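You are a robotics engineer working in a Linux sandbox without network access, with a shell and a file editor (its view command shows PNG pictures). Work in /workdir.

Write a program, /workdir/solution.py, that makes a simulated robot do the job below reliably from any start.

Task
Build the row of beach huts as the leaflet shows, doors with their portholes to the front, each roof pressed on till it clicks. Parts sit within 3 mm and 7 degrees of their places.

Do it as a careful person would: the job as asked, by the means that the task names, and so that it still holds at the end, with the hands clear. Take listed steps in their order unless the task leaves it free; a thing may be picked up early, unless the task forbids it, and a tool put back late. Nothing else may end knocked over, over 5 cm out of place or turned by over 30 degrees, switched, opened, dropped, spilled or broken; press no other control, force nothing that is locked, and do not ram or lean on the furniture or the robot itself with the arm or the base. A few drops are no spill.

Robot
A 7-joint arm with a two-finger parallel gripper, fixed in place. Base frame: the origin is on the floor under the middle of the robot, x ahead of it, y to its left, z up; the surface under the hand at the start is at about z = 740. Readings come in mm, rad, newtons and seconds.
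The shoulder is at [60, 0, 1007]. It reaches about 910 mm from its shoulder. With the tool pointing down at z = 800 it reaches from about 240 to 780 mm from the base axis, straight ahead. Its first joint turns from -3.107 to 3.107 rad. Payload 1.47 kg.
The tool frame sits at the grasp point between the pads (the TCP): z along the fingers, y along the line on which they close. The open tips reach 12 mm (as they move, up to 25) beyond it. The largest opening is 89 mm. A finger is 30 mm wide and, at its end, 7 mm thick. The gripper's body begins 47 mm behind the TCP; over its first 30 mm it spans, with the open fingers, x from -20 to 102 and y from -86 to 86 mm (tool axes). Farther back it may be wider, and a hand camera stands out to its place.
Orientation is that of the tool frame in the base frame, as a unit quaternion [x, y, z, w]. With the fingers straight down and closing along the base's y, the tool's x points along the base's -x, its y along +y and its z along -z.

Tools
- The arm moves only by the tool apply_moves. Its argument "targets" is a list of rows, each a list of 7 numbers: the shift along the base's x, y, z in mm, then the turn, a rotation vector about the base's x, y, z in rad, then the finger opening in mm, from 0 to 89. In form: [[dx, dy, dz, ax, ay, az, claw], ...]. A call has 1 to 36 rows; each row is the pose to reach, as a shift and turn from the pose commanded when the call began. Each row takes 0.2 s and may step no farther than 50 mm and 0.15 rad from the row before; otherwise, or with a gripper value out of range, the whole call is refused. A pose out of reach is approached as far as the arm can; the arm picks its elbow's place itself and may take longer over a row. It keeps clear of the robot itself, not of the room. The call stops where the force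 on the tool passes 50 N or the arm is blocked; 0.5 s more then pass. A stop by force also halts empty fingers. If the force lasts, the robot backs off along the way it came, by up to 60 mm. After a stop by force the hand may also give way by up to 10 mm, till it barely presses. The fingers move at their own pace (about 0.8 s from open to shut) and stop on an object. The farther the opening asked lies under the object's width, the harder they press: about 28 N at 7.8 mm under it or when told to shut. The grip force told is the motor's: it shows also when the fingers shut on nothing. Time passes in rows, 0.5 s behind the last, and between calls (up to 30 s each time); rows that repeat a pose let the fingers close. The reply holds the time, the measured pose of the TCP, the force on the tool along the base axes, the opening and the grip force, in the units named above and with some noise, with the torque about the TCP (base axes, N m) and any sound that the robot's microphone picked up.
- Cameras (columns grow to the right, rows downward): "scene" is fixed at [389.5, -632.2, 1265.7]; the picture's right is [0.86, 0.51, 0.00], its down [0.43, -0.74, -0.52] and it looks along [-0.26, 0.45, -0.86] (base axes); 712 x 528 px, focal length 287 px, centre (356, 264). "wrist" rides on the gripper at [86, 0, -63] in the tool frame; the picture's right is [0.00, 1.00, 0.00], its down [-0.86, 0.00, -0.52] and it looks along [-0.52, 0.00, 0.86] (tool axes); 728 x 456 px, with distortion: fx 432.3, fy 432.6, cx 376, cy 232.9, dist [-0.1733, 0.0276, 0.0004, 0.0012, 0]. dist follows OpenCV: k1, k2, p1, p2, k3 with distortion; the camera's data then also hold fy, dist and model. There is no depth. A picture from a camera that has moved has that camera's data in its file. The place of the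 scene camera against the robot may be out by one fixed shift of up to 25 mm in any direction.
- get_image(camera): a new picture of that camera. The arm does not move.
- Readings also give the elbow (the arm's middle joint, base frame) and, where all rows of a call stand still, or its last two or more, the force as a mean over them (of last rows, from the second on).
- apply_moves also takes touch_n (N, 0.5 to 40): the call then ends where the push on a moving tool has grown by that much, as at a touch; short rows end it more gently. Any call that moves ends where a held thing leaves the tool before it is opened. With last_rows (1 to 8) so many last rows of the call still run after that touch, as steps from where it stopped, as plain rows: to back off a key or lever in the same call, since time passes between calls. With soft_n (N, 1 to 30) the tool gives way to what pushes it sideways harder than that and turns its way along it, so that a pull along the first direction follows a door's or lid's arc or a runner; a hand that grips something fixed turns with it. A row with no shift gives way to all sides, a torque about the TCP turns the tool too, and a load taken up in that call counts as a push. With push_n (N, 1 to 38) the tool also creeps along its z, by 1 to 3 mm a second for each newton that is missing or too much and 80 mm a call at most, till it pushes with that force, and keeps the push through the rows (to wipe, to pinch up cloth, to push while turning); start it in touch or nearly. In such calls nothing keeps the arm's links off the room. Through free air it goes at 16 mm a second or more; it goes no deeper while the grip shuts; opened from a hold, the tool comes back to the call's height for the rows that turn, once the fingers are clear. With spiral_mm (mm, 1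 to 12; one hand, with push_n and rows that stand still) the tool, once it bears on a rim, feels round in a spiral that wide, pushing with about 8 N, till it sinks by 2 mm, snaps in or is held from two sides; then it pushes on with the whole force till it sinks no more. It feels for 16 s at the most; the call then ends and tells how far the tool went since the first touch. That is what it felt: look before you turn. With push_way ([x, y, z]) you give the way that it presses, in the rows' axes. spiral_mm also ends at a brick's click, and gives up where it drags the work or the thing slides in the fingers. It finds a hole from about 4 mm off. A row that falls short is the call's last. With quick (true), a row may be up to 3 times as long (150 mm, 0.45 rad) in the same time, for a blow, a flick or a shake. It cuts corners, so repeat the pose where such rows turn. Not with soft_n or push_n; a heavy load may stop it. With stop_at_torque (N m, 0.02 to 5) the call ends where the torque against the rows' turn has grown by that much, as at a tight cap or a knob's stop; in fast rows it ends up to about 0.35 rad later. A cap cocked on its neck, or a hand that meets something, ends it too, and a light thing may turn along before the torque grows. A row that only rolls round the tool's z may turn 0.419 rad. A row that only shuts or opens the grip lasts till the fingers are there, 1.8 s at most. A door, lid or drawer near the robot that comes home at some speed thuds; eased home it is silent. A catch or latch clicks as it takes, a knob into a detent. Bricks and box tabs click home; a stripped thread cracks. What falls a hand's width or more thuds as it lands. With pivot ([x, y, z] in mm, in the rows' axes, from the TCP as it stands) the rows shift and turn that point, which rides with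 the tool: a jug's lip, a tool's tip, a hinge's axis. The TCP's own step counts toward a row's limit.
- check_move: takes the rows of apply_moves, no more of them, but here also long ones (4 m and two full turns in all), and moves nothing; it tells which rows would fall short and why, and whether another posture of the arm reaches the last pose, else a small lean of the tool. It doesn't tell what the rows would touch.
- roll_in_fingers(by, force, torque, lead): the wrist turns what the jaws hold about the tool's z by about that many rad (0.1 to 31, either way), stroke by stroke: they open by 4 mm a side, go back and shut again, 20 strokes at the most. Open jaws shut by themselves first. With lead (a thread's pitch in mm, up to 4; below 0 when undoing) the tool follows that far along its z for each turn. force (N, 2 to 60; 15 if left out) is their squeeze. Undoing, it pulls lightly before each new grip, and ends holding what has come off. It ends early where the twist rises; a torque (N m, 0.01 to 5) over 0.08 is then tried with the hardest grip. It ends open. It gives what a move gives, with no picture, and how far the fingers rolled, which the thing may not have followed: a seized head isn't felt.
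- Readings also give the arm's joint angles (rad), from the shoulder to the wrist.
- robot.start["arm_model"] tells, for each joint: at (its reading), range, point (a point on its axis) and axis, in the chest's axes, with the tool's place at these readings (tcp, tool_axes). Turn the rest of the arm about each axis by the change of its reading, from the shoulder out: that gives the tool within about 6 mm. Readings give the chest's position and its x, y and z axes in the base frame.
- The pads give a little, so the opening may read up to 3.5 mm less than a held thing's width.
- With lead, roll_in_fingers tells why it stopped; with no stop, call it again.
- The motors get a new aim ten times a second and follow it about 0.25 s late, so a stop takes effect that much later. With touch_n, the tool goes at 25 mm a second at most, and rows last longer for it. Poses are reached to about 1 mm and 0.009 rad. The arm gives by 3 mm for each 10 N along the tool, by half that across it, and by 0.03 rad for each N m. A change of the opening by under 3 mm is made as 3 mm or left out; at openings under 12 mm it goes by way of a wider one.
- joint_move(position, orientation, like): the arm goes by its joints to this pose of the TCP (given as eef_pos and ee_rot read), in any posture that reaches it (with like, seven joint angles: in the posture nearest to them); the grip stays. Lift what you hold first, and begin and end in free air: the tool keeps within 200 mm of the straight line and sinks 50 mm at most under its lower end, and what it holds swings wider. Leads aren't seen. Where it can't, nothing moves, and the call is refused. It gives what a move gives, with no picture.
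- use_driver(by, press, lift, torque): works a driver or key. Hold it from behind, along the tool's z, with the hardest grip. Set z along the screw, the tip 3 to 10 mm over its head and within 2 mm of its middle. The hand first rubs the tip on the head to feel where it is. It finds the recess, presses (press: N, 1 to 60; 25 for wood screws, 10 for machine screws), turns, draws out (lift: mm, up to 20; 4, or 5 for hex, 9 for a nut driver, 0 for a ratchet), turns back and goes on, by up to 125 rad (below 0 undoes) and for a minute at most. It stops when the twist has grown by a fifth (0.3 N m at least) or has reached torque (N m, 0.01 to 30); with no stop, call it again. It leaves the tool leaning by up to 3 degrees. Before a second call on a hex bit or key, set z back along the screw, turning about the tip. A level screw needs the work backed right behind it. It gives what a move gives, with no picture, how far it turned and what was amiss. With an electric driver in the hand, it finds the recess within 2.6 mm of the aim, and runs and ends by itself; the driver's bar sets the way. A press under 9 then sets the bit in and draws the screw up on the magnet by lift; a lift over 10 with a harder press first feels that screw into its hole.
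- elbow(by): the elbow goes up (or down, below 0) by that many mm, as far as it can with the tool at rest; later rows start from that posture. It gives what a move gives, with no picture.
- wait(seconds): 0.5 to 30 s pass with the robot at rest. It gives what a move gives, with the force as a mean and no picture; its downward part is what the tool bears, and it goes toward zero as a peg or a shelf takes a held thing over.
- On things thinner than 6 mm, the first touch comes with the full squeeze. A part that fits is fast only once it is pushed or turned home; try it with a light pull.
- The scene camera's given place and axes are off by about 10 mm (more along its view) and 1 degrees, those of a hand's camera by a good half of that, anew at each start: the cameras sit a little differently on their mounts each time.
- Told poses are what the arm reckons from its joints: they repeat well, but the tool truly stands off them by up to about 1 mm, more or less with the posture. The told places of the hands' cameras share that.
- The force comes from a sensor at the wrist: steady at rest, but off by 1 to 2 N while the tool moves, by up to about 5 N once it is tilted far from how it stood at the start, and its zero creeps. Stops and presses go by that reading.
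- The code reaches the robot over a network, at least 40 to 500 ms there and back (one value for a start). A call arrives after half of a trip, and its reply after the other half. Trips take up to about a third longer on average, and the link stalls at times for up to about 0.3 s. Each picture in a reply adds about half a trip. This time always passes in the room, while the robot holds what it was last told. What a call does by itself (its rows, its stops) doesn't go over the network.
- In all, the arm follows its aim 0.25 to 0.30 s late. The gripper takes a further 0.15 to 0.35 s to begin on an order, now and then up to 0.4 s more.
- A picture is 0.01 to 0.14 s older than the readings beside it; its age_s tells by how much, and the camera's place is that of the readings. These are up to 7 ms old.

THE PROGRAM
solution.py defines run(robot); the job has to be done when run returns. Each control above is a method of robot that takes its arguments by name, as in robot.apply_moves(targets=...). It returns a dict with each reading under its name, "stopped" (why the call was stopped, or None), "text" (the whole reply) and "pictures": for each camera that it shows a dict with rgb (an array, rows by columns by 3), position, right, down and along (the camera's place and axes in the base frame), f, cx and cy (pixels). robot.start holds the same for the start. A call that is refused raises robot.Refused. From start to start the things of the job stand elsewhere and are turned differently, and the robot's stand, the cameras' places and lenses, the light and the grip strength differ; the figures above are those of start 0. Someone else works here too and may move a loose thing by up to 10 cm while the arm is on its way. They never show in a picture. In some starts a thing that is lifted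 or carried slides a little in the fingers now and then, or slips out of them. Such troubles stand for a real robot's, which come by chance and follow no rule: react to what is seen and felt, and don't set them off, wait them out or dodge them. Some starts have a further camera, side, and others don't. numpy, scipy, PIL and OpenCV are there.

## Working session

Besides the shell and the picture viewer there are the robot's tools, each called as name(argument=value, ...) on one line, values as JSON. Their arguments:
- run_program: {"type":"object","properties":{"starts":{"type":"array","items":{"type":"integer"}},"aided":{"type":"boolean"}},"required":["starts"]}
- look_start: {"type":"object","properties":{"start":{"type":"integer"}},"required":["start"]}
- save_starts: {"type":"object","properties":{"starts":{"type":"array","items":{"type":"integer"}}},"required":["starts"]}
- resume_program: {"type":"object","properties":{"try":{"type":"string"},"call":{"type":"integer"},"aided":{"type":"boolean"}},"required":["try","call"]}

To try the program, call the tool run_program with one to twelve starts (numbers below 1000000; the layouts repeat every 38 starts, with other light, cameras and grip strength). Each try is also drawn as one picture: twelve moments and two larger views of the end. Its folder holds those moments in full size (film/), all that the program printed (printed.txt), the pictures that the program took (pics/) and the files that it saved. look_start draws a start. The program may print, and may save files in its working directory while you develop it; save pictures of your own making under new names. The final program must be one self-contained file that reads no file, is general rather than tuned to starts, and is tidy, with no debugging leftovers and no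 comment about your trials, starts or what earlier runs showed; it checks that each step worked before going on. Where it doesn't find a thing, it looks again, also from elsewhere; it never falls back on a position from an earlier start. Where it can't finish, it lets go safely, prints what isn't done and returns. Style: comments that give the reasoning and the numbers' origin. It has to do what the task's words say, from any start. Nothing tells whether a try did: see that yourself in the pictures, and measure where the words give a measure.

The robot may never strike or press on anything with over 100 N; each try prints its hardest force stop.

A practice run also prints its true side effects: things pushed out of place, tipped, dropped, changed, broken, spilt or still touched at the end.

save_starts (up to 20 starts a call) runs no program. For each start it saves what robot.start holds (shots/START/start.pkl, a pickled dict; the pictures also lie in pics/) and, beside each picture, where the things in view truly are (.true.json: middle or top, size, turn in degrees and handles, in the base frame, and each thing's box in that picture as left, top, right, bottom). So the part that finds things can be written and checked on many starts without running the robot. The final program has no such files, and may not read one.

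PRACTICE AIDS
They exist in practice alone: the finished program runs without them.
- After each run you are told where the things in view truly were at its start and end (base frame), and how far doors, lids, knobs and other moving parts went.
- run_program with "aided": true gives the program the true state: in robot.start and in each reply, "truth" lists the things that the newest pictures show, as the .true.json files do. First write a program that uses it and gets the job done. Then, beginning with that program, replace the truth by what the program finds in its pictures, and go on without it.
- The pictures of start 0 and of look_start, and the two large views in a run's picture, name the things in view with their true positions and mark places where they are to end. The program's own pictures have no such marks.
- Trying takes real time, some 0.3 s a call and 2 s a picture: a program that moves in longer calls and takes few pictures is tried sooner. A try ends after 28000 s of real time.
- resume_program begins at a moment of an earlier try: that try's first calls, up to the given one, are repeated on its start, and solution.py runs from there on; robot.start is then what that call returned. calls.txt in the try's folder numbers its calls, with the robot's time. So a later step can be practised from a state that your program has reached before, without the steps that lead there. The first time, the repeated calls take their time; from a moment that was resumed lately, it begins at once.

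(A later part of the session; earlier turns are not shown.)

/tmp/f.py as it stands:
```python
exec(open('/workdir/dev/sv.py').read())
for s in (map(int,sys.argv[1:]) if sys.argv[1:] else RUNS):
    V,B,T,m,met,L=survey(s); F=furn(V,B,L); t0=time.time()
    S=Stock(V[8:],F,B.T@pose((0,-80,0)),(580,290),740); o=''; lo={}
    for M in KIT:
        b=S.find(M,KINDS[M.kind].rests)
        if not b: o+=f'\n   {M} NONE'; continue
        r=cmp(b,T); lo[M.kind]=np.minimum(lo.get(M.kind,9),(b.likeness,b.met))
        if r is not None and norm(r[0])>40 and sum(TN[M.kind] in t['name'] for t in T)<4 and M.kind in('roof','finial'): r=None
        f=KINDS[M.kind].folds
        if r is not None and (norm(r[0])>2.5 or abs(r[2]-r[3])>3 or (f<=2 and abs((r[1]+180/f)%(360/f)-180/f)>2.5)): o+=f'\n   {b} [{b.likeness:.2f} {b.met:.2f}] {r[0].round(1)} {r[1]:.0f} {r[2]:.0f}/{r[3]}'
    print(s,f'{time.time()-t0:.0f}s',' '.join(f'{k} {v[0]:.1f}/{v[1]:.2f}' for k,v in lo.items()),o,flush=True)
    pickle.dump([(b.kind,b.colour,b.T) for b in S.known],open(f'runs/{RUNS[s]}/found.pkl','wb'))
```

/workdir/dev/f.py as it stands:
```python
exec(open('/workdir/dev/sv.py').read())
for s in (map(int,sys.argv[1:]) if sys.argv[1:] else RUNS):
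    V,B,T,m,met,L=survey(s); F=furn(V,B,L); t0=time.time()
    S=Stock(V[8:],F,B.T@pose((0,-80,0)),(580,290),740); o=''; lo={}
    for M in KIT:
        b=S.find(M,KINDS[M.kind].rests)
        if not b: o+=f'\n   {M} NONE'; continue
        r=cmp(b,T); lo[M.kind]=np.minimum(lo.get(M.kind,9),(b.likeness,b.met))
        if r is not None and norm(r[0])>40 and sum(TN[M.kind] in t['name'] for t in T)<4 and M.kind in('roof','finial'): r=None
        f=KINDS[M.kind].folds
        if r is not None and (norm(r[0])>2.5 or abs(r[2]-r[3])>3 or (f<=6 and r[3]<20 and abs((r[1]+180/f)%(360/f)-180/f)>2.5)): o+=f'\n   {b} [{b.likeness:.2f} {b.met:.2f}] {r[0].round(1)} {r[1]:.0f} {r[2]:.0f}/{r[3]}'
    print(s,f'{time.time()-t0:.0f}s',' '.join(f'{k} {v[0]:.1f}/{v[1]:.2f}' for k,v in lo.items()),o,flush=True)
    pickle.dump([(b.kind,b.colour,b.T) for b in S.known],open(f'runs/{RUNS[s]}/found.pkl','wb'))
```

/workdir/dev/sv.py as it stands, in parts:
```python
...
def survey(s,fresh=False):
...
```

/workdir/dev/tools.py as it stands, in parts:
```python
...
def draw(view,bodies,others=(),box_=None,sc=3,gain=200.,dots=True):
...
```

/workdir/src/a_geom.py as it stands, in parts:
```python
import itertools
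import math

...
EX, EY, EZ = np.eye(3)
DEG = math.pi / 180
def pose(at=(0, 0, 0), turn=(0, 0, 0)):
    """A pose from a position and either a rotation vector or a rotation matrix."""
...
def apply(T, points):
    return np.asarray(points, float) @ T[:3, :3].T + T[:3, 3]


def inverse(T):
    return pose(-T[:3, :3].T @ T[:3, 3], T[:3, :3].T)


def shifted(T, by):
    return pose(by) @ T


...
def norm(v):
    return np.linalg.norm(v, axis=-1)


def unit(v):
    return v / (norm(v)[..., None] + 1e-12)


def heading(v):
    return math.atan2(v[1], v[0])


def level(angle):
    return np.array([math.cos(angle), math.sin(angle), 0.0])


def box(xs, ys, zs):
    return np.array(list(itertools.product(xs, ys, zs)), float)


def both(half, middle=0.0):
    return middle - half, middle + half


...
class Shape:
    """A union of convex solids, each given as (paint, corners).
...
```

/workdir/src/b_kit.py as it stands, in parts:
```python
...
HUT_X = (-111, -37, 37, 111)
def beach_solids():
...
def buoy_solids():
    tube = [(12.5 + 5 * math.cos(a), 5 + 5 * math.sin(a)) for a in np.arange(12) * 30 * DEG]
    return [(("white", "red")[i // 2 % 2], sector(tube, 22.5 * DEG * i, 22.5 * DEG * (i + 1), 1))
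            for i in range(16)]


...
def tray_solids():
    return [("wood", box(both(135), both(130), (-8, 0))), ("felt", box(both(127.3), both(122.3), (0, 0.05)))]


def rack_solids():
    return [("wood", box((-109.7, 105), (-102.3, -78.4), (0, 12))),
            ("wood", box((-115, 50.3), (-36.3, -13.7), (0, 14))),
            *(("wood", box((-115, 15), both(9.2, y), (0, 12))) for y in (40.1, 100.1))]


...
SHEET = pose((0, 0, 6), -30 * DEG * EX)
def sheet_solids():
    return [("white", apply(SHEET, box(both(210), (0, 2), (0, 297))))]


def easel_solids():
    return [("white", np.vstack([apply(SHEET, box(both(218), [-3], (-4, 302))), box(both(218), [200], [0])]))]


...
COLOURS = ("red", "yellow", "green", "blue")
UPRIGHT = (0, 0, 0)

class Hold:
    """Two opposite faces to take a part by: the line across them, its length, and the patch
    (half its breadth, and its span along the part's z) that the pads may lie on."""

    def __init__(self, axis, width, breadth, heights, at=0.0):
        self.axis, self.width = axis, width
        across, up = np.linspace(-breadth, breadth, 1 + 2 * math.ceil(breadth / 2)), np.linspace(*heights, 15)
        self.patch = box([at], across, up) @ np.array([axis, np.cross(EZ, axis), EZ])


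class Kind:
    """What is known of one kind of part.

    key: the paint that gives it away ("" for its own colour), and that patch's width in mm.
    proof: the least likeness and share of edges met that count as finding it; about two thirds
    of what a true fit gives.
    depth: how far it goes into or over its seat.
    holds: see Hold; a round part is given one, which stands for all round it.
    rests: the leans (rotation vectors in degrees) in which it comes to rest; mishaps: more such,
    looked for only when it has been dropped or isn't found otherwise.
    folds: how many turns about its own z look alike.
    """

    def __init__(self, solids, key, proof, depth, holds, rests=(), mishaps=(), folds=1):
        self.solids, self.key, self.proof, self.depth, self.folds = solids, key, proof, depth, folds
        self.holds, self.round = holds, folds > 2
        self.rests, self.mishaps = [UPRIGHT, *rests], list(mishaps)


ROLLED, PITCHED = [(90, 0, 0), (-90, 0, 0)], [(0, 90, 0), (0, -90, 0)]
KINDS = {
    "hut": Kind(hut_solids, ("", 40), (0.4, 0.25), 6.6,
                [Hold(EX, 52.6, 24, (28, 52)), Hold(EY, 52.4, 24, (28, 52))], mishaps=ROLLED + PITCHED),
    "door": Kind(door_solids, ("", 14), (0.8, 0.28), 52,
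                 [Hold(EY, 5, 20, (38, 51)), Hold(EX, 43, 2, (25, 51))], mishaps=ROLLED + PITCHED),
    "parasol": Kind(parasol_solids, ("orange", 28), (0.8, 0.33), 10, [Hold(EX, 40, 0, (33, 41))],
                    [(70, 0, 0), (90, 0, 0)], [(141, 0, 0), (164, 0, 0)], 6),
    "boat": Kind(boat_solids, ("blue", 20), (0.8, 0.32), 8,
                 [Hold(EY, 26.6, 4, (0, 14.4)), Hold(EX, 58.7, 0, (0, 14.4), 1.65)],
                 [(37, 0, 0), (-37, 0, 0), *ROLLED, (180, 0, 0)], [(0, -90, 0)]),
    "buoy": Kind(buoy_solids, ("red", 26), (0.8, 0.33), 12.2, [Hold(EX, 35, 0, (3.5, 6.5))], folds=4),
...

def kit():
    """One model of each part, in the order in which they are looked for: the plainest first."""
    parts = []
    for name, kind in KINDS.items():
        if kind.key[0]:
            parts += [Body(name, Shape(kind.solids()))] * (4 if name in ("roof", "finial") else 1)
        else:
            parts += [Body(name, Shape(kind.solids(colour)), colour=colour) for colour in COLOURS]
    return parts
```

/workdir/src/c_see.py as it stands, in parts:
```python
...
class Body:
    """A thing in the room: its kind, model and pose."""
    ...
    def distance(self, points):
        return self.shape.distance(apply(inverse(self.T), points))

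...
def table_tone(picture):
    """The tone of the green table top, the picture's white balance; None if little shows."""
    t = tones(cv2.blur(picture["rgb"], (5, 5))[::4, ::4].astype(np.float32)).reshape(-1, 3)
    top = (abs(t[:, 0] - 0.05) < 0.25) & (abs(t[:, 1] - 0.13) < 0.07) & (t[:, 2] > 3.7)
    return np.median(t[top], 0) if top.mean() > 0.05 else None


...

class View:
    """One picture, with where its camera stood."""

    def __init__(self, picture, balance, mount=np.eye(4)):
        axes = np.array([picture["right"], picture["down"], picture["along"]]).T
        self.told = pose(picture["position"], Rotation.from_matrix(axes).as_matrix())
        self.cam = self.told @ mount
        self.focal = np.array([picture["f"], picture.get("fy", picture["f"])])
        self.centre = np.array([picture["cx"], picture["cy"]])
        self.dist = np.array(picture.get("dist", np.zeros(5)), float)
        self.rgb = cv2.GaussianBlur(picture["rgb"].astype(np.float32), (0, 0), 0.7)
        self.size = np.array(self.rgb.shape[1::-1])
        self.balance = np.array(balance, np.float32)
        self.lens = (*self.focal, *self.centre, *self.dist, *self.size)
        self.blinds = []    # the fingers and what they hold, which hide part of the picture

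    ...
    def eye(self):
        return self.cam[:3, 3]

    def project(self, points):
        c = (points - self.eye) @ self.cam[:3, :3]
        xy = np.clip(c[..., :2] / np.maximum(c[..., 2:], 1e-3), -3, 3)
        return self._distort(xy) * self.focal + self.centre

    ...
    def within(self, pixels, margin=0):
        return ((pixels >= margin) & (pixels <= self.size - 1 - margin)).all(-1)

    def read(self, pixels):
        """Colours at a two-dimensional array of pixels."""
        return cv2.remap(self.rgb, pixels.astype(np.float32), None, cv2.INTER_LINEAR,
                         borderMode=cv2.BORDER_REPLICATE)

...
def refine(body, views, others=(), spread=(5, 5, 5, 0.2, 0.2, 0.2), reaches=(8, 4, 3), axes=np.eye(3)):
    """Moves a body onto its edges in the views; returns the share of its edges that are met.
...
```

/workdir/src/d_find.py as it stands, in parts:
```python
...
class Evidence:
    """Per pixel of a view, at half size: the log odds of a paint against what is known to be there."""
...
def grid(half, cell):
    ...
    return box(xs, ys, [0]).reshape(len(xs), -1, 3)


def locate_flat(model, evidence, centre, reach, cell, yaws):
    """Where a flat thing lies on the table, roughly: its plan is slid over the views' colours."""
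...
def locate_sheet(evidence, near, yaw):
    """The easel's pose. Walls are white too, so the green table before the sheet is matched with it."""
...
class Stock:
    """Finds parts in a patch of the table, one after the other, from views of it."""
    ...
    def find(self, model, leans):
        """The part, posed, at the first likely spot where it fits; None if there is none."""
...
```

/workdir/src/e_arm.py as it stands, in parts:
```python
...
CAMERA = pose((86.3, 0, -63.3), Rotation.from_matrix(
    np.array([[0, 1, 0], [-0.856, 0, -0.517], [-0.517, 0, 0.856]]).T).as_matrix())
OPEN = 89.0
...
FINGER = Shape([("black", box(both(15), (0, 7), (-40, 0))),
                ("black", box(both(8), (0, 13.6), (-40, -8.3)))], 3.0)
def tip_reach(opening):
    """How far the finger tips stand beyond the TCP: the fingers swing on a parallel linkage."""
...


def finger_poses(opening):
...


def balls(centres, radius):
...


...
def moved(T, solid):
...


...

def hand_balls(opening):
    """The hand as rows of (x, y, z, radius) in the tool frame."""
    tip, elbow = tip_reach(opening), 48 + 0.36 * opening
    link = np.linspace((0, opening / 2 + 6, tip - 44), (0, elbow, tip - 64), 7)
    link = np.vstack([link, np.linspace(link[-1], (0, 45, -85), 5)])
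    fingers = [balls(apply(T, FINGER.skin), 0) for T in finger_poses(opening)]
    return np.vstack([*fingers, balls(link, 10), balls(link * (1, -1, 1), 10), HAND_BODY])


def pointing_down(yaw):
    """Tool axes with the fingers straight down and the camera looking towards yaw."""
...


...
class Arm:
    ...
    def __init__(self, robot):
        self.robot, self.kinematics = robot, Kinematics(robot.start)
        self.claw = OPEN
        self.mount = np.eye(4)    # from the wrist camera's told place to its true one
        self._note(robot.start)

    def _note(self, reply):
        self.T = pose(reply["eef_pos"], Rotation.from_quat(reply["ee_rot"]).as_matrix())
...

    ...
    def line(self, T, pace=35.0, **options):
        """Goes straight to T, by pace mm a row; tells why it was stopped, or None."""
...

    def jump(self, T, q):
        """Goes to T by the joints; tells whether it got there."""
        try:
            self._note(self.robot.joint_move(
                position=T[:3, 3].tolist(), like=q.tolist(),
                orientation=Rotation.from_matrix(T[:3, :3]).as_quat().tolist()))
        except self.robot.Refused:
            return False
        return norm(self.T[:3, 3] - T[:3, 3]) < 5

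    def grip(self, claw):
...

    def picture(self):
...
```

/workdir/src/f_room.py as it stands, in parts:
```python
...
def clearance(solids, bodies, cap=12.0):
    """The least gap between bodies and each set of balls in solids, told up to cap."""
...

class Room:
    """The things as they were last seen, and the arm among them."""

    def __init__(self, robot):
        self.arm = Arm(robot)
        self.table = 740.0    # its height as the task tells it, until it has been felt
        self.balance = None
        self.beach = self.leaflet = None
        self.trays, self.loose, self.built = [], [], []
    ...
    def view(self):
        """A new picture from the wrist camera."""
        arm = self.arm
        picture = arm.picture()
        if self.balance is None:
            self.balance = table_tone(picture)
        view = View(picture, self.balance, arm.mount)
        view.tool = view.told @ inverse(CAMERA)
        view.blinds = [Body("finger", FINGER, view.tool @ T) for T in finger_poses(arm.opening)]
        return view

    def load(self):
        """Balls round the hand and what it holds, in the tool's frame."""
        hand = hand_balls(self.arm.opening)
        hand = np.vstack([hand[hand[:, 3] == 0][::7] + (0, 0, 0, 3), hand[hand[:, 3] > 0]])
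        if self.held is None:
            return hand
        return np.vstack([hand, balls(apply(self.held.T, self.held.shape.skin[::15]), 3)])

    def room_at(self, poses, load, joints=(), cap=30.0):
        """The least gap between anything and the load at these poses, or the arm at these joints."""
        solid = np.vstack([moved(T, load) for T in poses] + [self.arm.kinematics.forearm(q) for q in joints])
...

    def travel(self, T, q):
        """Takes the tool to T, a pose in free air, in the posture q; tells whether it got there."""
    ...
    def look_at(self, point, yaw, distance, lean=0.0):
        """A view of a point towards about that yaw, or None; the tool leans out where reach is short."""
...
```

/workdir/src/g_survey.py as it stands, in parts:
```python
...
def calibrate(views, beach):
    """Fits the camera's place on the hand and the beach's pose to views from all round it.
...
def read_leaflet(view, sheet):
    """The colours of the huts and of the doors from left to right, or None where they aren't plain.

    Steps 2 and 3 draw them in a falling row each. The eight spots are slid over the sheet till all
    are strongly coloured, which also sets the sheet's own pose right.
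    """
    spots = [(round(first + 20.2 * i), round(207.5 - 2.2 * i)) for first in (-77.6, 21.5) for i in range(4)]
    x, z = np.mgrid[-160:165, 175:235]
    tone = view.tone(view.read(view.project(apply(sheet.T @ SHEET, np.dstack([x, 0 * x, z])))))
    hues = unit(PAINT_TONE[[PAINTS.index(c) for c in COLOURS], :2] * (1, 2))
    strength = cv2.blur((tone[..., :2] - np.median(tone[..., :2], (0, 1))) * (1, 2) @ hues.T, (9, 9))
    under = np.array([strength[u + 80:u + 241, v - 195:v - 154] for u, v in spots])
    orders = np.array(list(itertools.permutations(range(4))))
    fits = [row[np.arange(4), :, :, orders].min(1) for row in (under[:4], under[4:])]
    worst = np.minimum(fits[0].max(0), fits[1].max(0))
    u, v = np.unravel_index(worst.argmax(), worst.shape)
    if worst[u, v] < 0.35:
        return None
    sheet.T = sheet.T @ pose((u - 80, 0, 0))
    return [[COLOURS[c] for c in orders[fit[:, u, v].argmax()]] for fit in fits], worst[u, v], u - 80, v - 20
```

```bash
cd /workdir
python3 - <<'E'
p='src/b_kit.py'; s=open(p).read()
s=s.replace('(("white", "red")[i // 2 % 2]','(("red", "white")[i // 2 % 2]')
open(p,'w').write(s)
p='src/a_geom.py'; s=open(p).read()
s=s.replace('import itertools\n','import functools\nimport itertools\n')
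open(p,'w').write(s)
p='src/e_arm.py'; s=open(p).read()
s=s.replace('def hand_balls(','@functools.lru_cache(None)\ndef hand_balls(')
s=s.replace('''        self._note(robot.start)
''','''        self._note(robot.start)
        self.camera = inverse(self.T) @ camera_pose(robot.start["pictures"]["wrist"])
''')
open(p,'w').write(s)
p='src/c_see.py'; s=open(p).read()
s=s.replace('''        axes = np.array([picture["right"], picture["down"], picture["along"]]).T
        self.told = pose(picture["position"], Rotation.from_matrix(axes).as_matrix())
''','''        self.told = camera_pose(picture)
''')
s=s.replace('''class View:''','''def camera_pose(picture):
    axes = np.array([picture["right"], picture["down"], picture["along"]]).T
    return pose(picture["position"], Rotation.from_matrix(axes).as_matrix())


class View:''')
open(p,'w').write(s)
p='src/g_survey.py'; s=open(p).read()
s=s.replace(''' for fit in fits], worst[u, v], u - 80, v - 20''',''' for fit in fits]''')
s+='''
class GiveUp(Exception):
    """The job can't go on; the text says why."""


class Survey:
    """Finds the beach, the leaflet, the trays and the parts. Places are in the beach's frame."""

    BARE = np.array([80, -35, 0])    # bare sand between two sockets, where the beach's height is felt
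    # The trays stand on either side of the beach; strays lie round them or farther out.
    NEAR = ((350, 30), (350, -160), (0, -190), (-350, -140), (-350, 30))
    FAR = ((400, 210), (-400, 210), (0, 30), (570, -60), (-570, -60), (200, -340), (-200, -340))

    def __init__(self, room):
        self.room, self.arm = room, room.arm
        self.beach = Body("beach", Shape(beach_solids(), 4))
        self.missing = kit()

    def look(self, place, turn, distance, lean=0):
        """A view of a place, with the camera turned by so many degrees from facing the leaflet."""
        B = self.room.beach.T
        return self.room.look_at(apply(B, place), heading(B[:3, 1]) + turn * DEG, distance, lean * DEG)

    def bearings(self):
        """Finds the beach and sets the camera true on it; returns the leaflet's rows of colours."""
        room = self.room
        for room.beach in self._guesses():
            # Until it has been seen, the leaflet is taken for a wall wherever it might stand.
            wall = Shape([("white", apply(SHEET, box(both(320), (0, 2), (0, 300))))], 20)
            room.leaflet = Body("leaflet", wall, room.beach.T @ pose((0, 120, -20)))
            colours = self._read()
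            if colours and any(self._gauge(attempt) for attempt in range(3)):
                return colours
        raise GiveUp("the beach and its leaflet weren't found")

    def _guesses(self):
        """Rough poses of the beach: from the start's pictures, then from a look all round."""
        room = self.room

        def locate(views):
            return locate_flat(self.beach, [Evidence(view) for view in views],
                               (300, 0, room.table + 20), 900, 10, np.arange(36) * 10 * DEG)

        pictures = [self.arm.robot.start["pictures"][name] for name in ("scene", "wrist")]
        fits = [locate([View(p, table_tone(p))]) for p in pictures if table_tone(p) is not None]
        for beach, _ in sorted(fits, key=lambda fit: -fit[1]):
            yield beach
        views = [room.look_at(480 * level(a) + room.table * EZ, a + 1.2, 520) for a in np.arange(-3, 4) * 0.55]
        if any(views):
            yield locate([view for view in views if view])[0]

    def _read(self):
        room = self.room
        for turn in (20, -20):
            B, wide = room.beach.T, self.look((0, 90, 40), turn, 400, 15)
            if not wide:
                continue
            T = locate_sheet([Evidence(wide)], B @ pose((0, 190, -20)), heading(B[:3, 0]))
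            sheet = Body("leaflet", Shape(sheet_solids(), 6), T)
            room.leaflet = Body("leaflet", Shape(easel_solids(), 20), T)
            close = room.look_at(apply(T @ SHEET, 170 * EZ), heading(T[:3, 1]) - 0.75 * turn * DEG, 270, 25 * DEG)
            if not close:
                continue
            # Reading sets the sheet right sideways; its outline, fitted before and after, does the rest.
            for _ in range(2):
                refine(sheet, [wide, close], spread=(15, 15, 4, 0.02, 0.02, 0.1), reaches=(30, 16, 8, 4, 3))
                colours = read_leaflet(close, sheet)
            if colours:
                room.leaflet.T = sheet.T
                return colours
        return None

    def find_beach(self, views):
        """Finds the beach in these views within 130 mm of where it was; what is built goes with it."""
        room, old = self.room, self.room.beach.T
        T = locate_flat(self.beach, [Evidence(view) for view in views], old[:3, 3], 130, 4,
                        heading(old[:3, 0]) + np.arange(-45, 46, 3) * DEG)[0].T
        room.move_beach(T)
        beach = room.beach.at(T)
        met = refine(beach, views, room.built, (5, 5, 1, 0.001, 0.001, 0.05), (24, 12, 6, 3))
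        room.move_beach(beach.T)
        return met

    def _gauge(self, attempt):
        """Feels the beach's height, then fits the camera's mount; tells whether all views agree."""
        room, arm = self.room, self.arm
        view = self.look((0, -10, 0), -25 + 40 * attempt, 240 + 50 * attempt)
        if not view:
            return False
        self.find_beach([view])
        felt = self._feel()
        views = [self.look((x, -10, 0), turn, 200)
                 for x, turn in ((-60, -50), (-60, -110), (0, 180), (60, 110), (60, 40))]
        views = [view for view in views if view]
        if felt is None or len(views) < 3:
            return False
        self.find_beach(views)
        if norm(apply(inverse(room.beach.T), felt) - self.BARE) > 15:
            return False    # it was moved meanwhile, so the fingers may have met something else
        room.beach.T = pose(np.r_[room.beach.T[:2, 3], felt[2]], heading(room.beach.T[:3, 0]) * EZ)
        mount, met = calibrate(views, room.beach)
        print("gauge", felt, mount[:3, 3], met) #D
        if met.min() < 0.3:
            return False
        arm.mount, room.table = mount, felt[2] - 20
        balances = [view.own_balance for view in views if view.own_balance is not None]
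        room.balance = np.median(balances or [room.balance], 0)
        return True

    def _feel(self):
        """The point at which the finger tips touch the bare sand, or None."""
        room, arm, B = self.room, self.arm, self.room.beach.T
        arm.grip(14)
        above = apply(B, self.BARE) + (tip_reach(14) + 16) * EZ
        for turn in (0, math.pi):
            T = pose(above, pointing_down(heading(B[:3, 0]) + turn))
            postures = arm.kinematics.postures(T)
            if postures and room.travel(shifted(T, 50 * EZ), postures[0][1]):
                touched = arm.creep(T, 25) or arm.creep(shifted(T, -30 * EZ))
                felt = apply(arm.T, tip_reach(arm.opening) * EZ)
                arm.claw = OPEN
                arm.line(shifted(T, 50 * EZ))
                return felt if touched else None
        return None

    def views_of(self, place, distance=330):
        """Three views of a place, from all round."""
        self.turn = getattr(self, "turn", 30) + 180
        views = [self.look((*place, -10), self.turn + a, distance) for a in (0, 120, 240)]
        return [view for view in views if view]

    def take_stock(self):
        """Finds the trays and every part."""
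        room, B = self.room, self.room.beach.T
        views = [view for place in self.NEAR for view in self.views_of(place)]
        room.trays = []
        for side in (1, -1):
            centre = apply(B, (330 * side, -70, -12))
            facing = [view for view in views if view.within(view.project(centre), 30)]
            evidence = [Evidence(view) for view in facing]
            fits = [locate_flat(Body("tray", Shape(tray_solids() + racks, 5)), evidence, centre, 150, 4,
                                heading(B[:3, 0]) + np.arange(-30, 31, 3) * DEG) for racks in ([], rack_solids())]
            tray = max(fits, key=lambda fit: fit[1])[0]
            met = refine(tray, facing, spread=(5, 5, 0.1, 0.0005, 0.0005, 0.05), reaches=(24, 12, 6, 3))
            print("tray", [f[1] for f in fits], met) #D
            room.trays.append(tray)
        self._pick_out(views, (0, -70), (600, 300), False)
        self.search(self.FAR)

    def search(self, places):
        """Looks for the missing parts at one place after the other, till none is missing."""
        for place in places:
            if self.missing:
                self._pick_out(self.views_of(place, 290), place, (200, 200), True)

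    def _pick_out(self, views, place, half, fallen):
        room = self.room
        if len(views) < 2:
            return
        stock = Stock(views, room.bodies, room.beach.T @ pose((*place, 0)), half, room.table)
        for model in sorted(self.missing, key=lambda m: list(KINDS).index(m.kind)):
            kind = KINDS[model.kind]
            part = stock.find(model, kind.rests + kind.mishaps * fallen)
            if part:
                self.missing.remove(model)
                room.loose.append(part)
                print("found", part, apply(inverse(room.beach.T), part.middle).round(), round(math.acos(min(1, part.T[2, 2])) / DEG), round(part.likeness, 1), round(part.met, 2)) if fallen else None #D
        print("missing", *self.missing) #D

    def seek(self, part, *points):
        """Finds a part again that has left its place, first round these points."""
        self.missing.append(part)
        B = self.room.beach.T
        self.search([apply(inverse(B), point)[:2] for point in points] + list(self.NEAR + self.FAR))

'''
open(p,'w').write(s)

p='src/e_arm.py'; s=open(p).read()
s=s.replace('''    def jump(self''','''    def creep(self, T, speed=3.5, touch=3.0):
        """Goes to T at so many mm a second, but stops at a touch; tells whether there was one."""
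        return bool(self.line(T, 0.2 * speed, touch_n=touch))

    def jump(self''')
open(p,'w').write(s)

p='src/f_room.py'; s=open(p).read()
s=s.replace('''        if self.balance is None:
            self.balance = table_tone(picture)
        view = View(picture, self.balance, arm.mount)
        view.tool = view.told @ inverse(CAMERA)
        view.blinds = [Body("finger", FINGER, view.tool @ T) for T in finger_poses(arm.opening)]
        return view
''','''        balance = table_tone(picture)
        if self.balance is None:
            self.balance = balance
        view = View(picture, (0, 0, 4.7) if self.balance is None else self.balance, arm.mount)
        view.own_balance = balance
        arm.T = view.told @ inverse(arm.camera)    # told with more digits than the tool's pose
        view.blinds = [Body("finger", FINGER, arm.T @ T) for T in finger_poses(arm.opening)]
        LOG.append((view, arm.T)) #D
        return view

    def move_beach(self, T):
        """Notes that the beach stands at T, and what is built on it with it."""
        change = T @ inverse(self.beach.T)
        for body in (self.beach, *self.built):
            body.T = change @ body.T
''')
s=s.replace('hand = hand_balls(self.arm.opening)','hand = hand_balls(round(self.arm.opening))')
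s=s.replace('''class Room:''','''LOG = [] #D
class Room:''')
open(p,'w').write(s)
E
cat > src/h_plan.py <<'E'

# ----------------------------------------------------------------------------------------
# Choosing a grasp that suits both where a part lies and where it is to go
# ----------------------------------------------------------------------------------------

HOVER = 45.0    # mm from which the hand comes in to a part, and to which it backs off


def lean_cost(down):
    """The cost of a tool whose z has this downward share: nothing when upright, 1 at 30 degrees."""
    return (np.arccos(np.clip(down, -1, 1)) / (30 * DEG)) ** 1.5


class Grasp:
    """The tool's pose H in a part's frame, the width between the pads, and a cost."""

    def __init__(self, H, width, cost):
        self.H, self.width, self.cost = H, width, cost


def grasps(part, goals):
    """The ways to lay the pads on a part with the tool not far from upright at either end; best first."""
    kind, down, found = KINDS[part.kind], -part.T[2, :3], []
    downs = np.array([-goal[2, :3] for goal in goals])
    for rank, hold in enumerate(kind.holds):
        if kind.round:    # the first line across it is the level one
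            spins = [pose(turn=(heading(down) + a * DEG) * EZ) for a in range(90, 450, 15)]
            sides = [(apply(S, hold.axis), apply(S, hold.patch)) for S in spins]
        else:
            sides = [(hold.axis, hold.patch), (-hold.axis, hold.patch)]
        for (y, patch), tilt in itertools.product(sides, range(0, 360, 10)):
            z = apply(pose(turn=tilt * DEG * y), -EZ)
            if min(z @ down, (downs @ z).max()) < -0.05:
                continue
            R = np.array([np.cross(y, z), y, z]).T
            u, v, w = (patch @ R).T
            base = 0.5 * rank + lean_cost(z @ down) + lean_cost((downs @ z).max())
            for aside, deep in itertools.product((0, 4, -4, 8, -8, 11, -11), (3, 1.5, 0, -2, -4, -7, -10, -14)):
                # The rubber covers a finger but for 1.5 mm round its rim.
                tip, middle = w.max() + deep, u.mean() + aside
                share = ((abs(u - middle) < 13.5) & (w < tip - 1.4)).mean() / min(1, 27 / max(np.ptp(u), 1))
                if share > 0.3:
                    cost = base + 4 * max(0, 1 - share) ** 1.5 + 0.05 * abs(aside) + 0.02 * max(deep, 0)
                    at = R @ (middle, v[0], tip - tip_reach(hold.width))
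                    found.append(Grasp(pose(at, R), hold.width, cost))
    return sorted(found, key=lambda grasp: grasp.cost)


class Berth:
    """The hand round a part: its pose, its opening, the way back from there, and the arm's postures."""

    def __init__(self, T, opening, way, cost):
        self.T, self.opening, self.way, self.cost = T, opening, way, cost
        self.postures = []

    def back(self, by=HOVER):
        return shifted(self.T, by * self.way)


class Plan:
    def __init__(self, part, grasp, pick, goal, place, postures, cost):
        self.part, self.grasp, self.pick, self.goal, self.place = part, grasp, pick, goal, place
        self.postures, self.cost = postures, cost


class Planner:
    """Plans for one part in the room as it stands."""

    def __init__(self, room, part):
        self.room, self.part, self.known = room, part, {}
        self.others = [body for body in room.bodies if body is not part]

    def _gap(self, solids):
        floor = (solids[..., 2] - solids[..., 3]).min(-1) - self.room.table
        return np.minimum(clearance(solids, self.others, 6.0), floor)

    def berth(self, T, width, P):
        """The best berth at the tool's pose T with the part at P, or None."""
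        part, shut = self.part.at(P), moved(T, hand_balls(width))
        if self._gap(shut) < 0.7 or clearance(shut, [part], 1.0) < -1.0:
            return None
        options, side = [], T[:3, 1]
        ways = [unit(EZ - side[2] * side)] + [-T[:3, 2]] * int(T[2, 2] > -0.98)
        # The pads stand 6 mm off the part where there is room for that, else 3.5.
        for way, (play, cost) in itertools.product(ways, ((6, 0), (3.5, 0.4))):
            hand = moved(T, hand_balls(width + 2 * play))
            path = np.array([hand + np.r_[s * way, 0] for s in (0, 4, 10, 18, 28, HOVER)])
            gaps = self._gap(path)
            if gaps[0] > 0.7 and gaps[1:].min() > 1.2 and clearance(path, [part], 3.0).min() > 1.5:
                cost += 0.35 * max(0, 4.5 - gaps[1:].min()) ** 2
                options.append(Berth(T, width + 2 * play, way, cost))
                if cost < 0.4:
                    break
        return min(options, key=lambda berth: berth.cost, default=None)

    def _postures(self, T):
        """Postures for T; they change little with a small shift, so each is worked out once."""
        key = tuple(np.r_[(T[:3, 3] / 12).round(), (T[:3, 1:3] * 25).round().ravel()])
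        if key not in self.known:
            room = self.room
            self.known[key] = [(cost, q) for cost, q in room.arm.kinematics.postures(T)[:4]
                               if room.room_at([], None, [q]) > 12]
        return self.known[key]

    def reachable(self, T, width, P):
        """A berth with the arm's postures for it, or None."""
        postures = self._postures(T)
        berth = postures and self.berth(T, width, P)
        if not berth:
            return None
        berth.postures = postures
        return berth

    def setting(self, grasp, goal, rim):
        """The berth in which the part is let go: at the goal, or for a door as deep in its groove
        (whose mouth is at the height rim) as the fingers allow."""
        if rim is not None:
            rise = max(0, rim + 1.5 - moved(goal @ grasp.H, hand_balls(grasp.width))[:, 2].min())
            if rise > 34:
                return None
            goal = shifted(goal, rise * EZ)
        T = goal @ grasp.H
        key = (grasp.width, *(T[:3] * (30, 30, 30, 2)).round().ravel())
        if key not in self.known:
            self.known[key] = self.reachable(T, grasp.width, goal) if T[2, 2] < 0.05 else None
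        return self.known[key]

    def plan(self, goals, rim=None, limit=14.0):
        """The cheapest way to take the part to one of the goals, or None."""
        best = None
        for grasp in grasps(self.part, goals):
            if grasp.cost >= limit:
                break
            pick = self.reachable(self.part.T @ grasp.H, grasp.width, self.part.T)
            if not pick or grasp.cost + pick.cost + pick.postures[0][0] >= limit:
                continue
            least = lean_cost(max(-(goal @ grasp.H)[2, 2] for goal in goals))
            for goal in goals:
                cost = grasp.cost + pick.cost + lean_cost(-(goal @ grasp.H)[2, 2]) - least
                place = cost < limit and self.setting(grasp, goal, rim)
                for (a, p), (b, q) in itertools.product(pick.postures, place.postures if place else ()):
                    # Turning the last joint costs little; a change of the wrist's posture swings the part.
                    total = cost + place.cost + a + b + abs(p - q) @ (0, 0, 0.3, 0, 0.3, 0.1, 0.08)
                    if total < limit:
                        best, limit = Plan(self.part, grasp, pick, goal, place, (p, q), total), total - 0.15
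        return best

    def parking(self, leans):
        """A plan that sets the part down in one of these leans on the freest part of a tray, or None."""
        room, shape = self.room, self.part.shape
        spots = np.vstack([apply(tray.T, grid((80, 80), 20).reshape(-1, 3)) for tray in room.trays])
        gaps = clearance(balls(spots + 8 * EZ, 0)[:, None], [b for b in self.others if b not in room.trays], 110.0)
        flat = np.array([min(tray.distance(spot + grid((40, 40), 10).reshape(-1, 3) + 3 * EZ).min()
                             for tray in room.trays) > 0 for spot in spots])
        out = norm((spots - room.arm.kinematics.shoulder)[:, :2])
        spot = spots[np.argmax(gaps - 0.3 * abs(out - 480) - 1000 * ~flat)]
        goals = []
        for lean, yaw in itertools.product(leans, range(0, 360, 30)):
            R = (pose(turn=yaw * DEG * EZ) @ pose(turn=np.array(lean) * DEG))[:3, :3]
            goal = pose(np.r_[spot[:2] - (R @ shape.middle)[:2], spot[2] - (shape.all @ R[2]).min()], R)
            if clearance(balls(apply(goal, shape.skin), 0), [b for b in self.others if b not in room.trays]) > 6:
                goals.append(goal)
        return self.plan(goals) if goals else None


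class Step:
    """One part of the model: its kind, its colour, the step it sits on (None: the beach) and where."""

    def __init__(self, kind, at, host=None, colour=""):
        self.kind, self.seat, self.host, self.colour = kind, pose(at), host, colour
        self.body, self.tries = None, 0

    def __str__(self):
        return f"{self.colour} {self.kind}".strip() + (f" on the {self.host}" if self.host else "")


def stages(huts, doors):
    """The leaflet's steps in their order, given its colours from left to right."""
    huts = [Step("hut", (x, 40.15, 0), None, colour) for x, colour in zip(HUT_X, huts)]
    doors = [Step("door", (0, -20.1, 0), hut, colour) for hut, colour in zip(huts, doors)]
    roofs = [Step("roof", (0, 0, 52), hut) for hut in huts]
    finials = [Step("finial", (0, 0, 22.2), roof) for roof in roofs]
    # The low things go first, so that the tall ones aren't in the hand's way.
    extras = [Step("boat", (-95, -47, 0.3)), Step("buoy", (-22, -47, 0)),
              Step("parasol", (45, -47, 0)), Step("gull", (115, -47, 0))]
    return [huts, doors, roofs, finials, extras]

E
cat > dev/pl.py <<'E'
exec(open('/workdir/dev/sv.py').read())
class Rb: pass
def mkroom(s):
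    rb=Rb(); rb.start=pickle.load(open(f'/workdir/shots/{s}/start.pkl','rb')); room=Room(rb); F=found(s)
    room.beach,room.leaflet,room.trays,room.loose=F[0],F[1],F[2:4],F[4:]; return room
def desc(p): return f'{p.cost:.1f}/{math.acos(-p.pick.T[2,2].clip(-1,1))/DEG:.0f}/{math.acos(-p.place.T[2,2].clip(-1,1))/DEG:.0f}'+(f'[g{p.pick.cost:.1f},{p.place.cost:.1f}]' if p.pick.cost+p.place.cost>.8 else '')
if __name__=='__main__':
  for s in map(int,sys.argv[1:]):
    room=mkroom(s); o=''; t0=time.time()
    for st in stages(COLOURS,('yellow','blue','red','green')):
        o+='\n  '+st[0].kind
        for step in st:
            c=[b for b in room.loose if b.kind==step.kind and b.colour==step.colour]
            if not c: o+=' absent'; continue
            part=c[0]; G=(step.host.body if step.host else room.beach).T@step.seat; f=KINDS[step.kind].folds; t1=time.time()
            p=Planner(room,part).plan([G@pose(turn=2*math.pi*i/f*EZ) for i in range(f)],G[2,3]+52 if step.kind=='door' else None)
            o+=' '+(desc(p) if p else f'NONE(z{part.T[2,2]:.1f})')+(f'({time.time()-t1:.0f}s)' if time.time()-t1>3 else '')
            if not p or p.cost>6:
                t1=time.time(); p=Planner(room,part).parking([UPRIGHT]); o+=' park:'+(desc(p) if p else 'NONE')+f'({time.time()-t1:.0f}s)'
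            room.loose.remove(part); step.body=part.at(G); room.built.append(step.body)
    print(s,f'{time.time()-t0:.0f}s',o.replace('\n  ',' | '),flush=True)
E
export OMP_NUM_THREADS=1 OPENBLAS_NUM_THREADS=1; (timeout 500 python3 dev/pl.py 1 8 9 11 15 > /tmp/o1 2>&1 & timeout 500 python3 dev/pl.py 20 22 25 29 35 > /tmp/o2 2>&1; wait); cat /tmp/o1 /tmp/o2
```

```text
1 45s  | hut 0.2/0/0 0.6/0/0 0.6/0/0 0.6/0/0 | door 0.2/0/0 0.2/0/0 0.2/0/0 0.5/10/10 | roof 0.1/0/0 0.5/10/10 0.1/0/0 3.6/40/40 | finial 1.1/0/0(7s) 1.1/0/0(9s) 1.1/0/0(9s) 1.0/0/0(8s) | boat 4.3/28/10(4s) 4.7/30/30 0.1/0/0 3.1/20/20(4s)
8 39s  | hut 0.1/0/0 0.6/0/0 0.6/0/0 0.6/0/0 | door 0.2/0/0 0.2/0/0 0.2/0/0 0.2/0/0 | roof 0.1/0/0 0.1/0/0 0.2/0/0 0.2/0/0 | finial 2.5/21/10(13s) 1.1/0/0(3s) 1.1/0/0(3s) 1.1/0/0(10s) | boat 2.4/0/0 0.5/0/0 0.1/0/0 2.9/20/20(3s)
9 46s  | hut 0.2/0/0 0.6/0/0 0.6/0/0 0.6/0/0 | door 0.2/0/0 0.2/0/0 0.2/0/0 0.2/0/0 | roof 0.1/0/0 0.1/0/0 0.1/0/0 0.2/0/0 | finial 1.1/0/0(4s) NONE(z0.0)(10s) park:NONE(8s) 1.1/0/0(9s) 1.1/0/0(9s) | boat NONE(z-1.0) park:NONE(0s) absent 0.1/0/0 2.4/20/20(3s)
11 51s  | hut 0.2/0/0 0.6/0/0 0.6/0/0 0.6/0/0 | door 0.2/0/0 0.2/0/0 0.2/0/0 0.1/0/0 | roof 0.1/0/0 0.1/0/0 0.1/0/0 1.4/20/20 | finial 1.2/0/0(10s) 1.1/0/0(9s) 1.1/0/0(9s) 1.1/0/0(9s) | boat NONE(z1.0)(3s) park:0.6/0/0(0s) 1.1/10/10 4.8/40/50(4s) 2.4/20/20
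15 68s  | hut 0.1/0/0 0.6/0/0 0.6/0/0 0.6/0/0 | door 0.2/0/0 0.2/0/0 0.2/0/0 0.2/0/0 | roof 0.1/0/0 0.1/0/0 0.1/0/0 0.1/0/0 | finial 6.9/0/90(10s) park:NONE(9s) 1.1/0/0(8s) 1.1/0/0(9s) 1.0/0/0(9s) | boat NONE(z0.0) park:5.7/18/70(4s) 1.2/10/10(3s) 0.2/0/0 NONE(z0.0)(5s) park:7.9/24/70(5s)
20 43s  | hut 0.1/0/0 0.6/0/0 0.6/0/0 0.6/0/0 | door 0.2/0/0 0.2/0/0 0.2/0/0 0.2/0/0 | roof 0.1/0/0 0.1/0/0 0.1/0/0 0.1/0/0 | finial 1.0/0/0(8s) 1.1/0/0(10s) 1.3/0/0(8s) 1.1/0/0(10s) | boat 1.5/1/0 0.4/0/0 0.1/0/0 2.5/20/20
22 69s  | hut 0.1/0/0 0.6/0/0 0.7/0/0 0.9/0/0 | door 0.2/0/0 0.2/0/0 0.2/0/0 0.2/0/0 | roof 0.1/0/0 0.8/0/0 0.2/0/0 0.1/0/0 | finial 1.1/0/0(9s) NONE(z-0.0)(18s) park:6.6/60/30(12s) 1.0/0/0(9s) 1.1/0/0(10s) | boat 2.7/0/0 0.2/0/0 1.2/10/10 3.0/20/20(4s)
25 48s  | hut 0.2/0/0 0.6/0/0 0.7/0/0 0.6/0/0 | door 0.2/0/0 0.2/0/0 0.2/0/0 0.2/0/0 | roof 0.1/0/0 0.1/0/0 0.1/0/0 0.1/0/0 | finial 1.1/0/0(9s) 1.1/0/0(10s) 1.0/0/0(10s) 1.1/0/0(7s) | boat NONE(z0.9) park:3.6/27/50(2s) 0.1/0/0 0.6/10/10 2.7/20/20(3s)
29 51s  | hut 0.2/0/0 0.6/0/0 0.6/0/0 0.6/0/0 | door 0.2/0/0 0.2/0/0 0.2/0/0 0.2/0/0 | roof 0.1/0/0 0.1/0/0 0.1/0/0 0.6/10/10 | finial 1.1/0/0(9s) 1.1/0/0(8s) 8.0/0/90(9s) park:NONE(9s) 1.1/0/0(8s) | boat NONE(z0.0) park:NONE(1s) 0.1/0/0 0.1/0/0 3.0/20/20(4s)
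35 51s  | hut 0.1/0/0 0.6/0/0 0.6/0/0 0.6/0/0 | door 0.2/0/0 0.2/0/0 0.2/0/0 0.2/0/0 | roof 0.1/0/0 0.1/0/0 0.1/0/0 0.7/10/10 | finial 1.0/0/0(4s) 1.0/0/0(12s) 1.1/0/0(10s) 1.1/0/0(12s) | boat 2.4/0/0(3s) 1.8/4/20 0.2/0/0 2.7/20/20(4s)
```

```bash
cd /workdir && python3 - <<'E'
p='src/b_kit.py'; s=open(p).read()
a=s.index('class Hold:'); b=s.index('def kit():')
s=s[:a]+'''class Hold:
    """Two opposite faces to take a part by, given as the block between their patches."""

    def __init__(self, axis, *spans):
        self.axis, self.width = np.eye(3)[axis], float(np.ptp(spans[axis]))
        self.patch = box(*(np.linspace(*span, 13) if i != axis and np.ptp(span) else [np.mean(span)]
                           for i, span in enumerate(spans)))


class Kind:
    """What is known of one kind of part.

    key: the paint that gives it away ("" for its own colour), and that patch's width in mm.
    proof: the least likeness and share of edges met that count as finding it; about two thirds
    of what a true fit gives.
    depth: how far it goes into or over its seat; drop: how much of that it may slide by itself.
    holds: the best first; a round part is given one, which stands for all round it.
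    rests: the leans (rotation vectors in degrees) in which it comes to rest; mishaps: more such,
    looked for only when it has been dropped or isn't found otherwise.
    folds: how many turns about its own z look alike.
    """

    def __init__(self, solids, key, proof, depth, drop, holds, rests=(), mishaps=(), folds=1):
        self.solids, self.key, self.proof, self.depth, self.drop = solids, key, proof, depth, drop
        self.holds, self.folds, self.round = holds, folds, folds > 2
        self.rests, self.mishaps = [UPRIGHT, *rests], list(mishaps)


ROLLED, PITCHED = [(90, 0, 0), (-90, 0, 0)], [(0, 90, 0), (0, -90, 0)]
KINDS = {
    "hut": Kind(hut_solids, ("", 40), (0.4, 0.25), 6.6, 0,
                [Hold(0, both(26.3), both(24), (28, 52)), Hold(1, both(24), both(26.3), (28, 52))],
                mishaps=ROLLED + PITCHED),
    "door": Kind(door_solids, ("", 14), (0.8, 0.28), 52, 34,
                 [Hold(1, both(20), both(2.5), (40, 51)), Hold(0, both(21.5), both(1.5), (25, 51))],
                 mishaps=ROLLED + PITCHED),
    "parasol": Kind(parasol_solids, ("orange", 28), (0.8, 0.33), 10, 4, [Hold(0, both(20), [0], (33, 41))],
                    [(70, 0, 0), (90, 0, 0)], [(141, 0, 0), (164, 0, 0)], 6),
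    "boat": Kind(boat_solids, ("blue", 20), (0.8, 0.32), 8, 3,
                 [Hold(0, (-27.7, 31), [0], (2.5, 14.4)), Hold(1, both(4), both(13.3), (2.5, 14.4)),
                  Hold(2, both(11), both(4), (-8, 15.2))],
                 [(37, 0, 0), (-37, 0, 0), *ROLLED, (180, 0, 0)], [(0, -90, 0)]),
    "buoy": Kind(buoy_solids, ("red", 26), (0.8, 0.33), 12.2, 5, [Hold(0, both(17.5), [0], (4, 6))], folds=4),
    "roof": Kind(roof_solids, ("white", 24), (-0.2, 0.35), 7, 0,
                 [Hold(1, both(10), both(28.5), (2, 20)), Hold(2, both(6), both(12), (-7, 22.2))],
                 [], [(90, 0, 0), (0, 139, 0), (180, 0, 0)], 2),
    "gull": Kind(gull_solids, ("white", 9), (0.8, 0.21), 8, 3,
                 [Hold(1, both(6), both(7), (14, 30)), Hold(0, both(7), both(6), (6, 26))],
                 ROLLED + [(0, -86, 0), (0, 78, 0)]),
    "finial": Kind(finial_solids, ("white", 9), (-0.6, 0.28), 12, 6, [Hold(0, both(6.5), [0], (2.5, 9))],
                   [(90, 0, 0)], folds=24),
}


'''+s[b:]
open(p,'w').write(s)
p='src/h_plan.py'; s=open(p).read()
s=s.replace('z = apply(pose(turn=tilt * DEG * y), -EZ)','z = apply(pose(turn=tilt * DEG * y), EY if y[2] else -EZ)')
a=s.index('    def setting('); b=s.index('    def plan(')
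s=s[:a]+'''    def setting(self, grasp, goal, drop):
        """The berth in which the part is let go: at the goal, or where the fingers are in the way
        as little above it as will do."""
        T = goal @ grasp.H
        key = (grasp.width, *(T[:3] * (30, 30, 30, 2)).round().ravel())
        if key not in self.known:
            self.known[key] = None
            if T[2, 2] < 0.05 and self._postures(T):
                rises, hand = np.arange(0, drop + 0.5), moved(T, hand_balls(grasp.width))
                clear = self._gap(np.array([hand + (0, 0, rise, 0) for rise in rises])) > 0.7 + (rises > 0)
                up = rises[clear.argmax()] * EZ
                berth = self.known[key] = self.reachable(shifted(T, up), grasp.width, shifted(goal, up))
                if berth:
                    berth.cost += up[2] / max(drop, 1)
        return self.known[key]

'''+s[b:]
s=s.replace('def plan(self, goals, rim=None,','def plan(self, goals, drop=0,').replace('self.setting(grasp, goal, rim)','self.setting(grasp, goal, drop)')
open(p,'w').write(s)
p='dev/pl.py'; s=open(p).read()
s=s.replace("G[2,3]+52 if step.kind=='door' else None","KINDS[step.kind].drop")
s=s.replace("o+=' park:'+(desc(p) if p else 'NONE')+f'({time.time()-t1:.0f}s)'","""o+=' park:'+(desc(p) if p else 'NONE')+f'({time.time()-t1:.0f}s)'
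                if not p: p=Planner(room,part).parking([l for l in KINDS[part.kind].rests if 80<norm(np.array(l))<100]); o+=' side:'+(desc(p) if p else 'NONE')""")
open(p,'w').write(s)
E
export OMP_NUM_THREADS=1 OPENBLAS_NUM_THREADS=1; (timeout 500 python3 dev/pl.py 1 8 9 11 15 > /tmp/o1 2>&1 & timeout 500 python3 dev/pl.py 22 25 29 > /tmp/o2 2>&1; wait); cat /tmp/o1 /tmp/o2 | sed 's/| hut.*| door/door/'
```

```text
1 29s  door 0.6/0/0 0.5/0/0 0.5/0/0 1.1/10/10 | roof 0.1/0/0 0.5/10/10 0.1/0/0 3.6/40/40 | finial 0.1/0/0 0.2/0/0 0.3/0/0 0.0/0/0 | boat 3.3/28/10(3s) NONE(z1.0)(6s) park:NONE(6s) side:NONE 0.1/0/0 2.3/10/10(4s)
8 29s  door 0.6/0/0 0.5/0/0 0.5/0/0 0.5/0/0 | roof 0.1/0/0 0.1/0/0 0.2/0/0 0.2/0/0 | finial 1.9/11/20(16s) 0.1/0/0 0.1/0/0 0.1/0/0 | boat 1.5/0/0 0.5/0/0 0.1/0/0 2.3/10/10(4s)
9 53s  door 0.6/0/0 0.6/0/0 0.5/0/0 0.5/0/0 | roof 0.1/0/0 0.1/0/0 0.1/0/0 0.2/0/0 | finial 0.2/0/0 10.3/0/90[g2.1,0.5](13s) park:NONE(9s) side:0.1/0/0 0.1/0/0 0.1/0/0 | boat NONE(z-1.0)(3s) park:NONE(3s) side:NONE absent 0.1/0/0 2.0/10/10(4s)
11 23s  door 0.6/0/0 0.5/0/0 0.5/0/0 0.5/0/0 | roof 0.1/0/0 0.1/0/0 0.1/0/0 1.3/20/20 | finial 0.1/0/0 0.2/0/0 0.1/0/0 0.1/0/0 | boat NONE(z1.0)(7s) park:0.6/0/0(0s) 1.1/10/10 4.8/40/50(5s) 2.0/10/10(3s)
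15 50s  door 0.6/0/0 0.6/0/0 0.6/0/0 0.5/0/0 | roof 0.1/0/0 0.1/0/0 0.1/0/0 0.1/0/0 | finial 6.9/0/90(14s) park:NONE(9s) side:0.1/0/0 0.3/0/0 0.1/0/0 0.1/0/0 | boat NONE(z0.0)(7s) park:4.4/28/60(2s) 1.2/10/10(3s) 0.2/0/0 NONE(z0.0)(4s) park:8.0/24/70(5s)
22 38s  door 0.6/0/0 0.6/0/0 0.6/0/0 0.5/0/0 | roof 0.1/0/0 0.9/0/0 0.2/0/0 0.1/0/0 | finial 0.1/0/0 6.4/60/30[g0.0,1.0](16s) park:5.3/60/30(6s) 0.1/0/0 0.1/0/0 | boat 1.9/0/0 0.2/0/0 1.2/10/10 2.3/10/10(4s)
25 18s  door 0.5/0/0 0.5/0/0 0.5/0/0 0.5/0/0 | roof 0.1/0/0 0.1/0/0 0.1/0/0 0.1/0/0 | finial 0.1/0/0 0.1/0/0 0.1/0/0 0.1/0/0 | boat NONE(z0.9)(5s) park:3.0/17/40(1s) 0.1/0/0 0.6/10/10 2.1/10/10(4s)
29 44s  door 0.6/0/0 0.5/0/0 0.5/0/0 0.5/0/0 | roof 0.1/0/0 0.1/0/0 0.1/0/0 0.6/10/10 | finial 0.1/0/0 0.2/0/0 7.1/10/80[g0.2,0.7](11s) park:NONE(9s) side:0.0/0/0 0.3/0/0 | boat NONE(z0.0) park:NONE(7s) side:0.2/0/0 0.1/0/0 0.1/0/0 2.4/10/10(5s)
```

```bash
cd /workdir
export OMP_NUM_THREADS=1 OPENBLAS_NUM_THREADS=1; cat > /tmp/g.py <<'E'
exec(open('/workdir/dev/sv.py').read())
ims=[]
for s,k in ((1,'buoy'),(9,'boat'),(29,'boat'),(15,'gull'),(9,'finial'),(25,'boat')):
    V,B,T,m,met,L=survey(s); F=found(s); b=min([b for b in F if b.kind==k],key=lambda b:b.T[2,2]); c=b.middle
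    print(s,k,c.round(),norm(c[:2]-(60,0)).round(),apply(inverse(B.T),c).round(),b.T[2,:3].round(2),apply(b.T,b.shape.all)[:,2].min().round(1))
    vs=sorted([v for v in V[8:] if v.within(v.project(c),30)],key=lambda v:norm(v.eye-c))[:1]
    for v in vs:
        p=v.project(c).astype(int); lo=np.maximum(p-100,0); ims.append(draw(v,[b],F,box_=(*lo,*np.minimum(lo+200,v.size)),sc=1.7))
sheet(ims,3)
E
python3 /tmp/g.py
```

```text
1 buoy [ 374. -781.  745.] 842.0 [350. 148. -15.] [ 0. -0.  1.] 739.8
9 boat [ 355. -606.  750.] 674.0 [231. 158.  -9.] [-0. -0. -1.] 738.7
29 boat [ 253. -679.  754.] 706.0 [401.  98.  -6.] [0. 1. 0.] 740.7
15 gull [  51. -398.  750.] 398.0 [ 359. -112.  -10.] [-0.29  0.95  0.04] 740.5
9 finial [ 214. -510.  755.] 533.0 [269.  -8.  -6.] [0. 1. 0.] 748.0
25 boat [ 123. -775.  756.] 778.0 [472.  27.  -3.] [0.4  0.   0.92] 740.6
```

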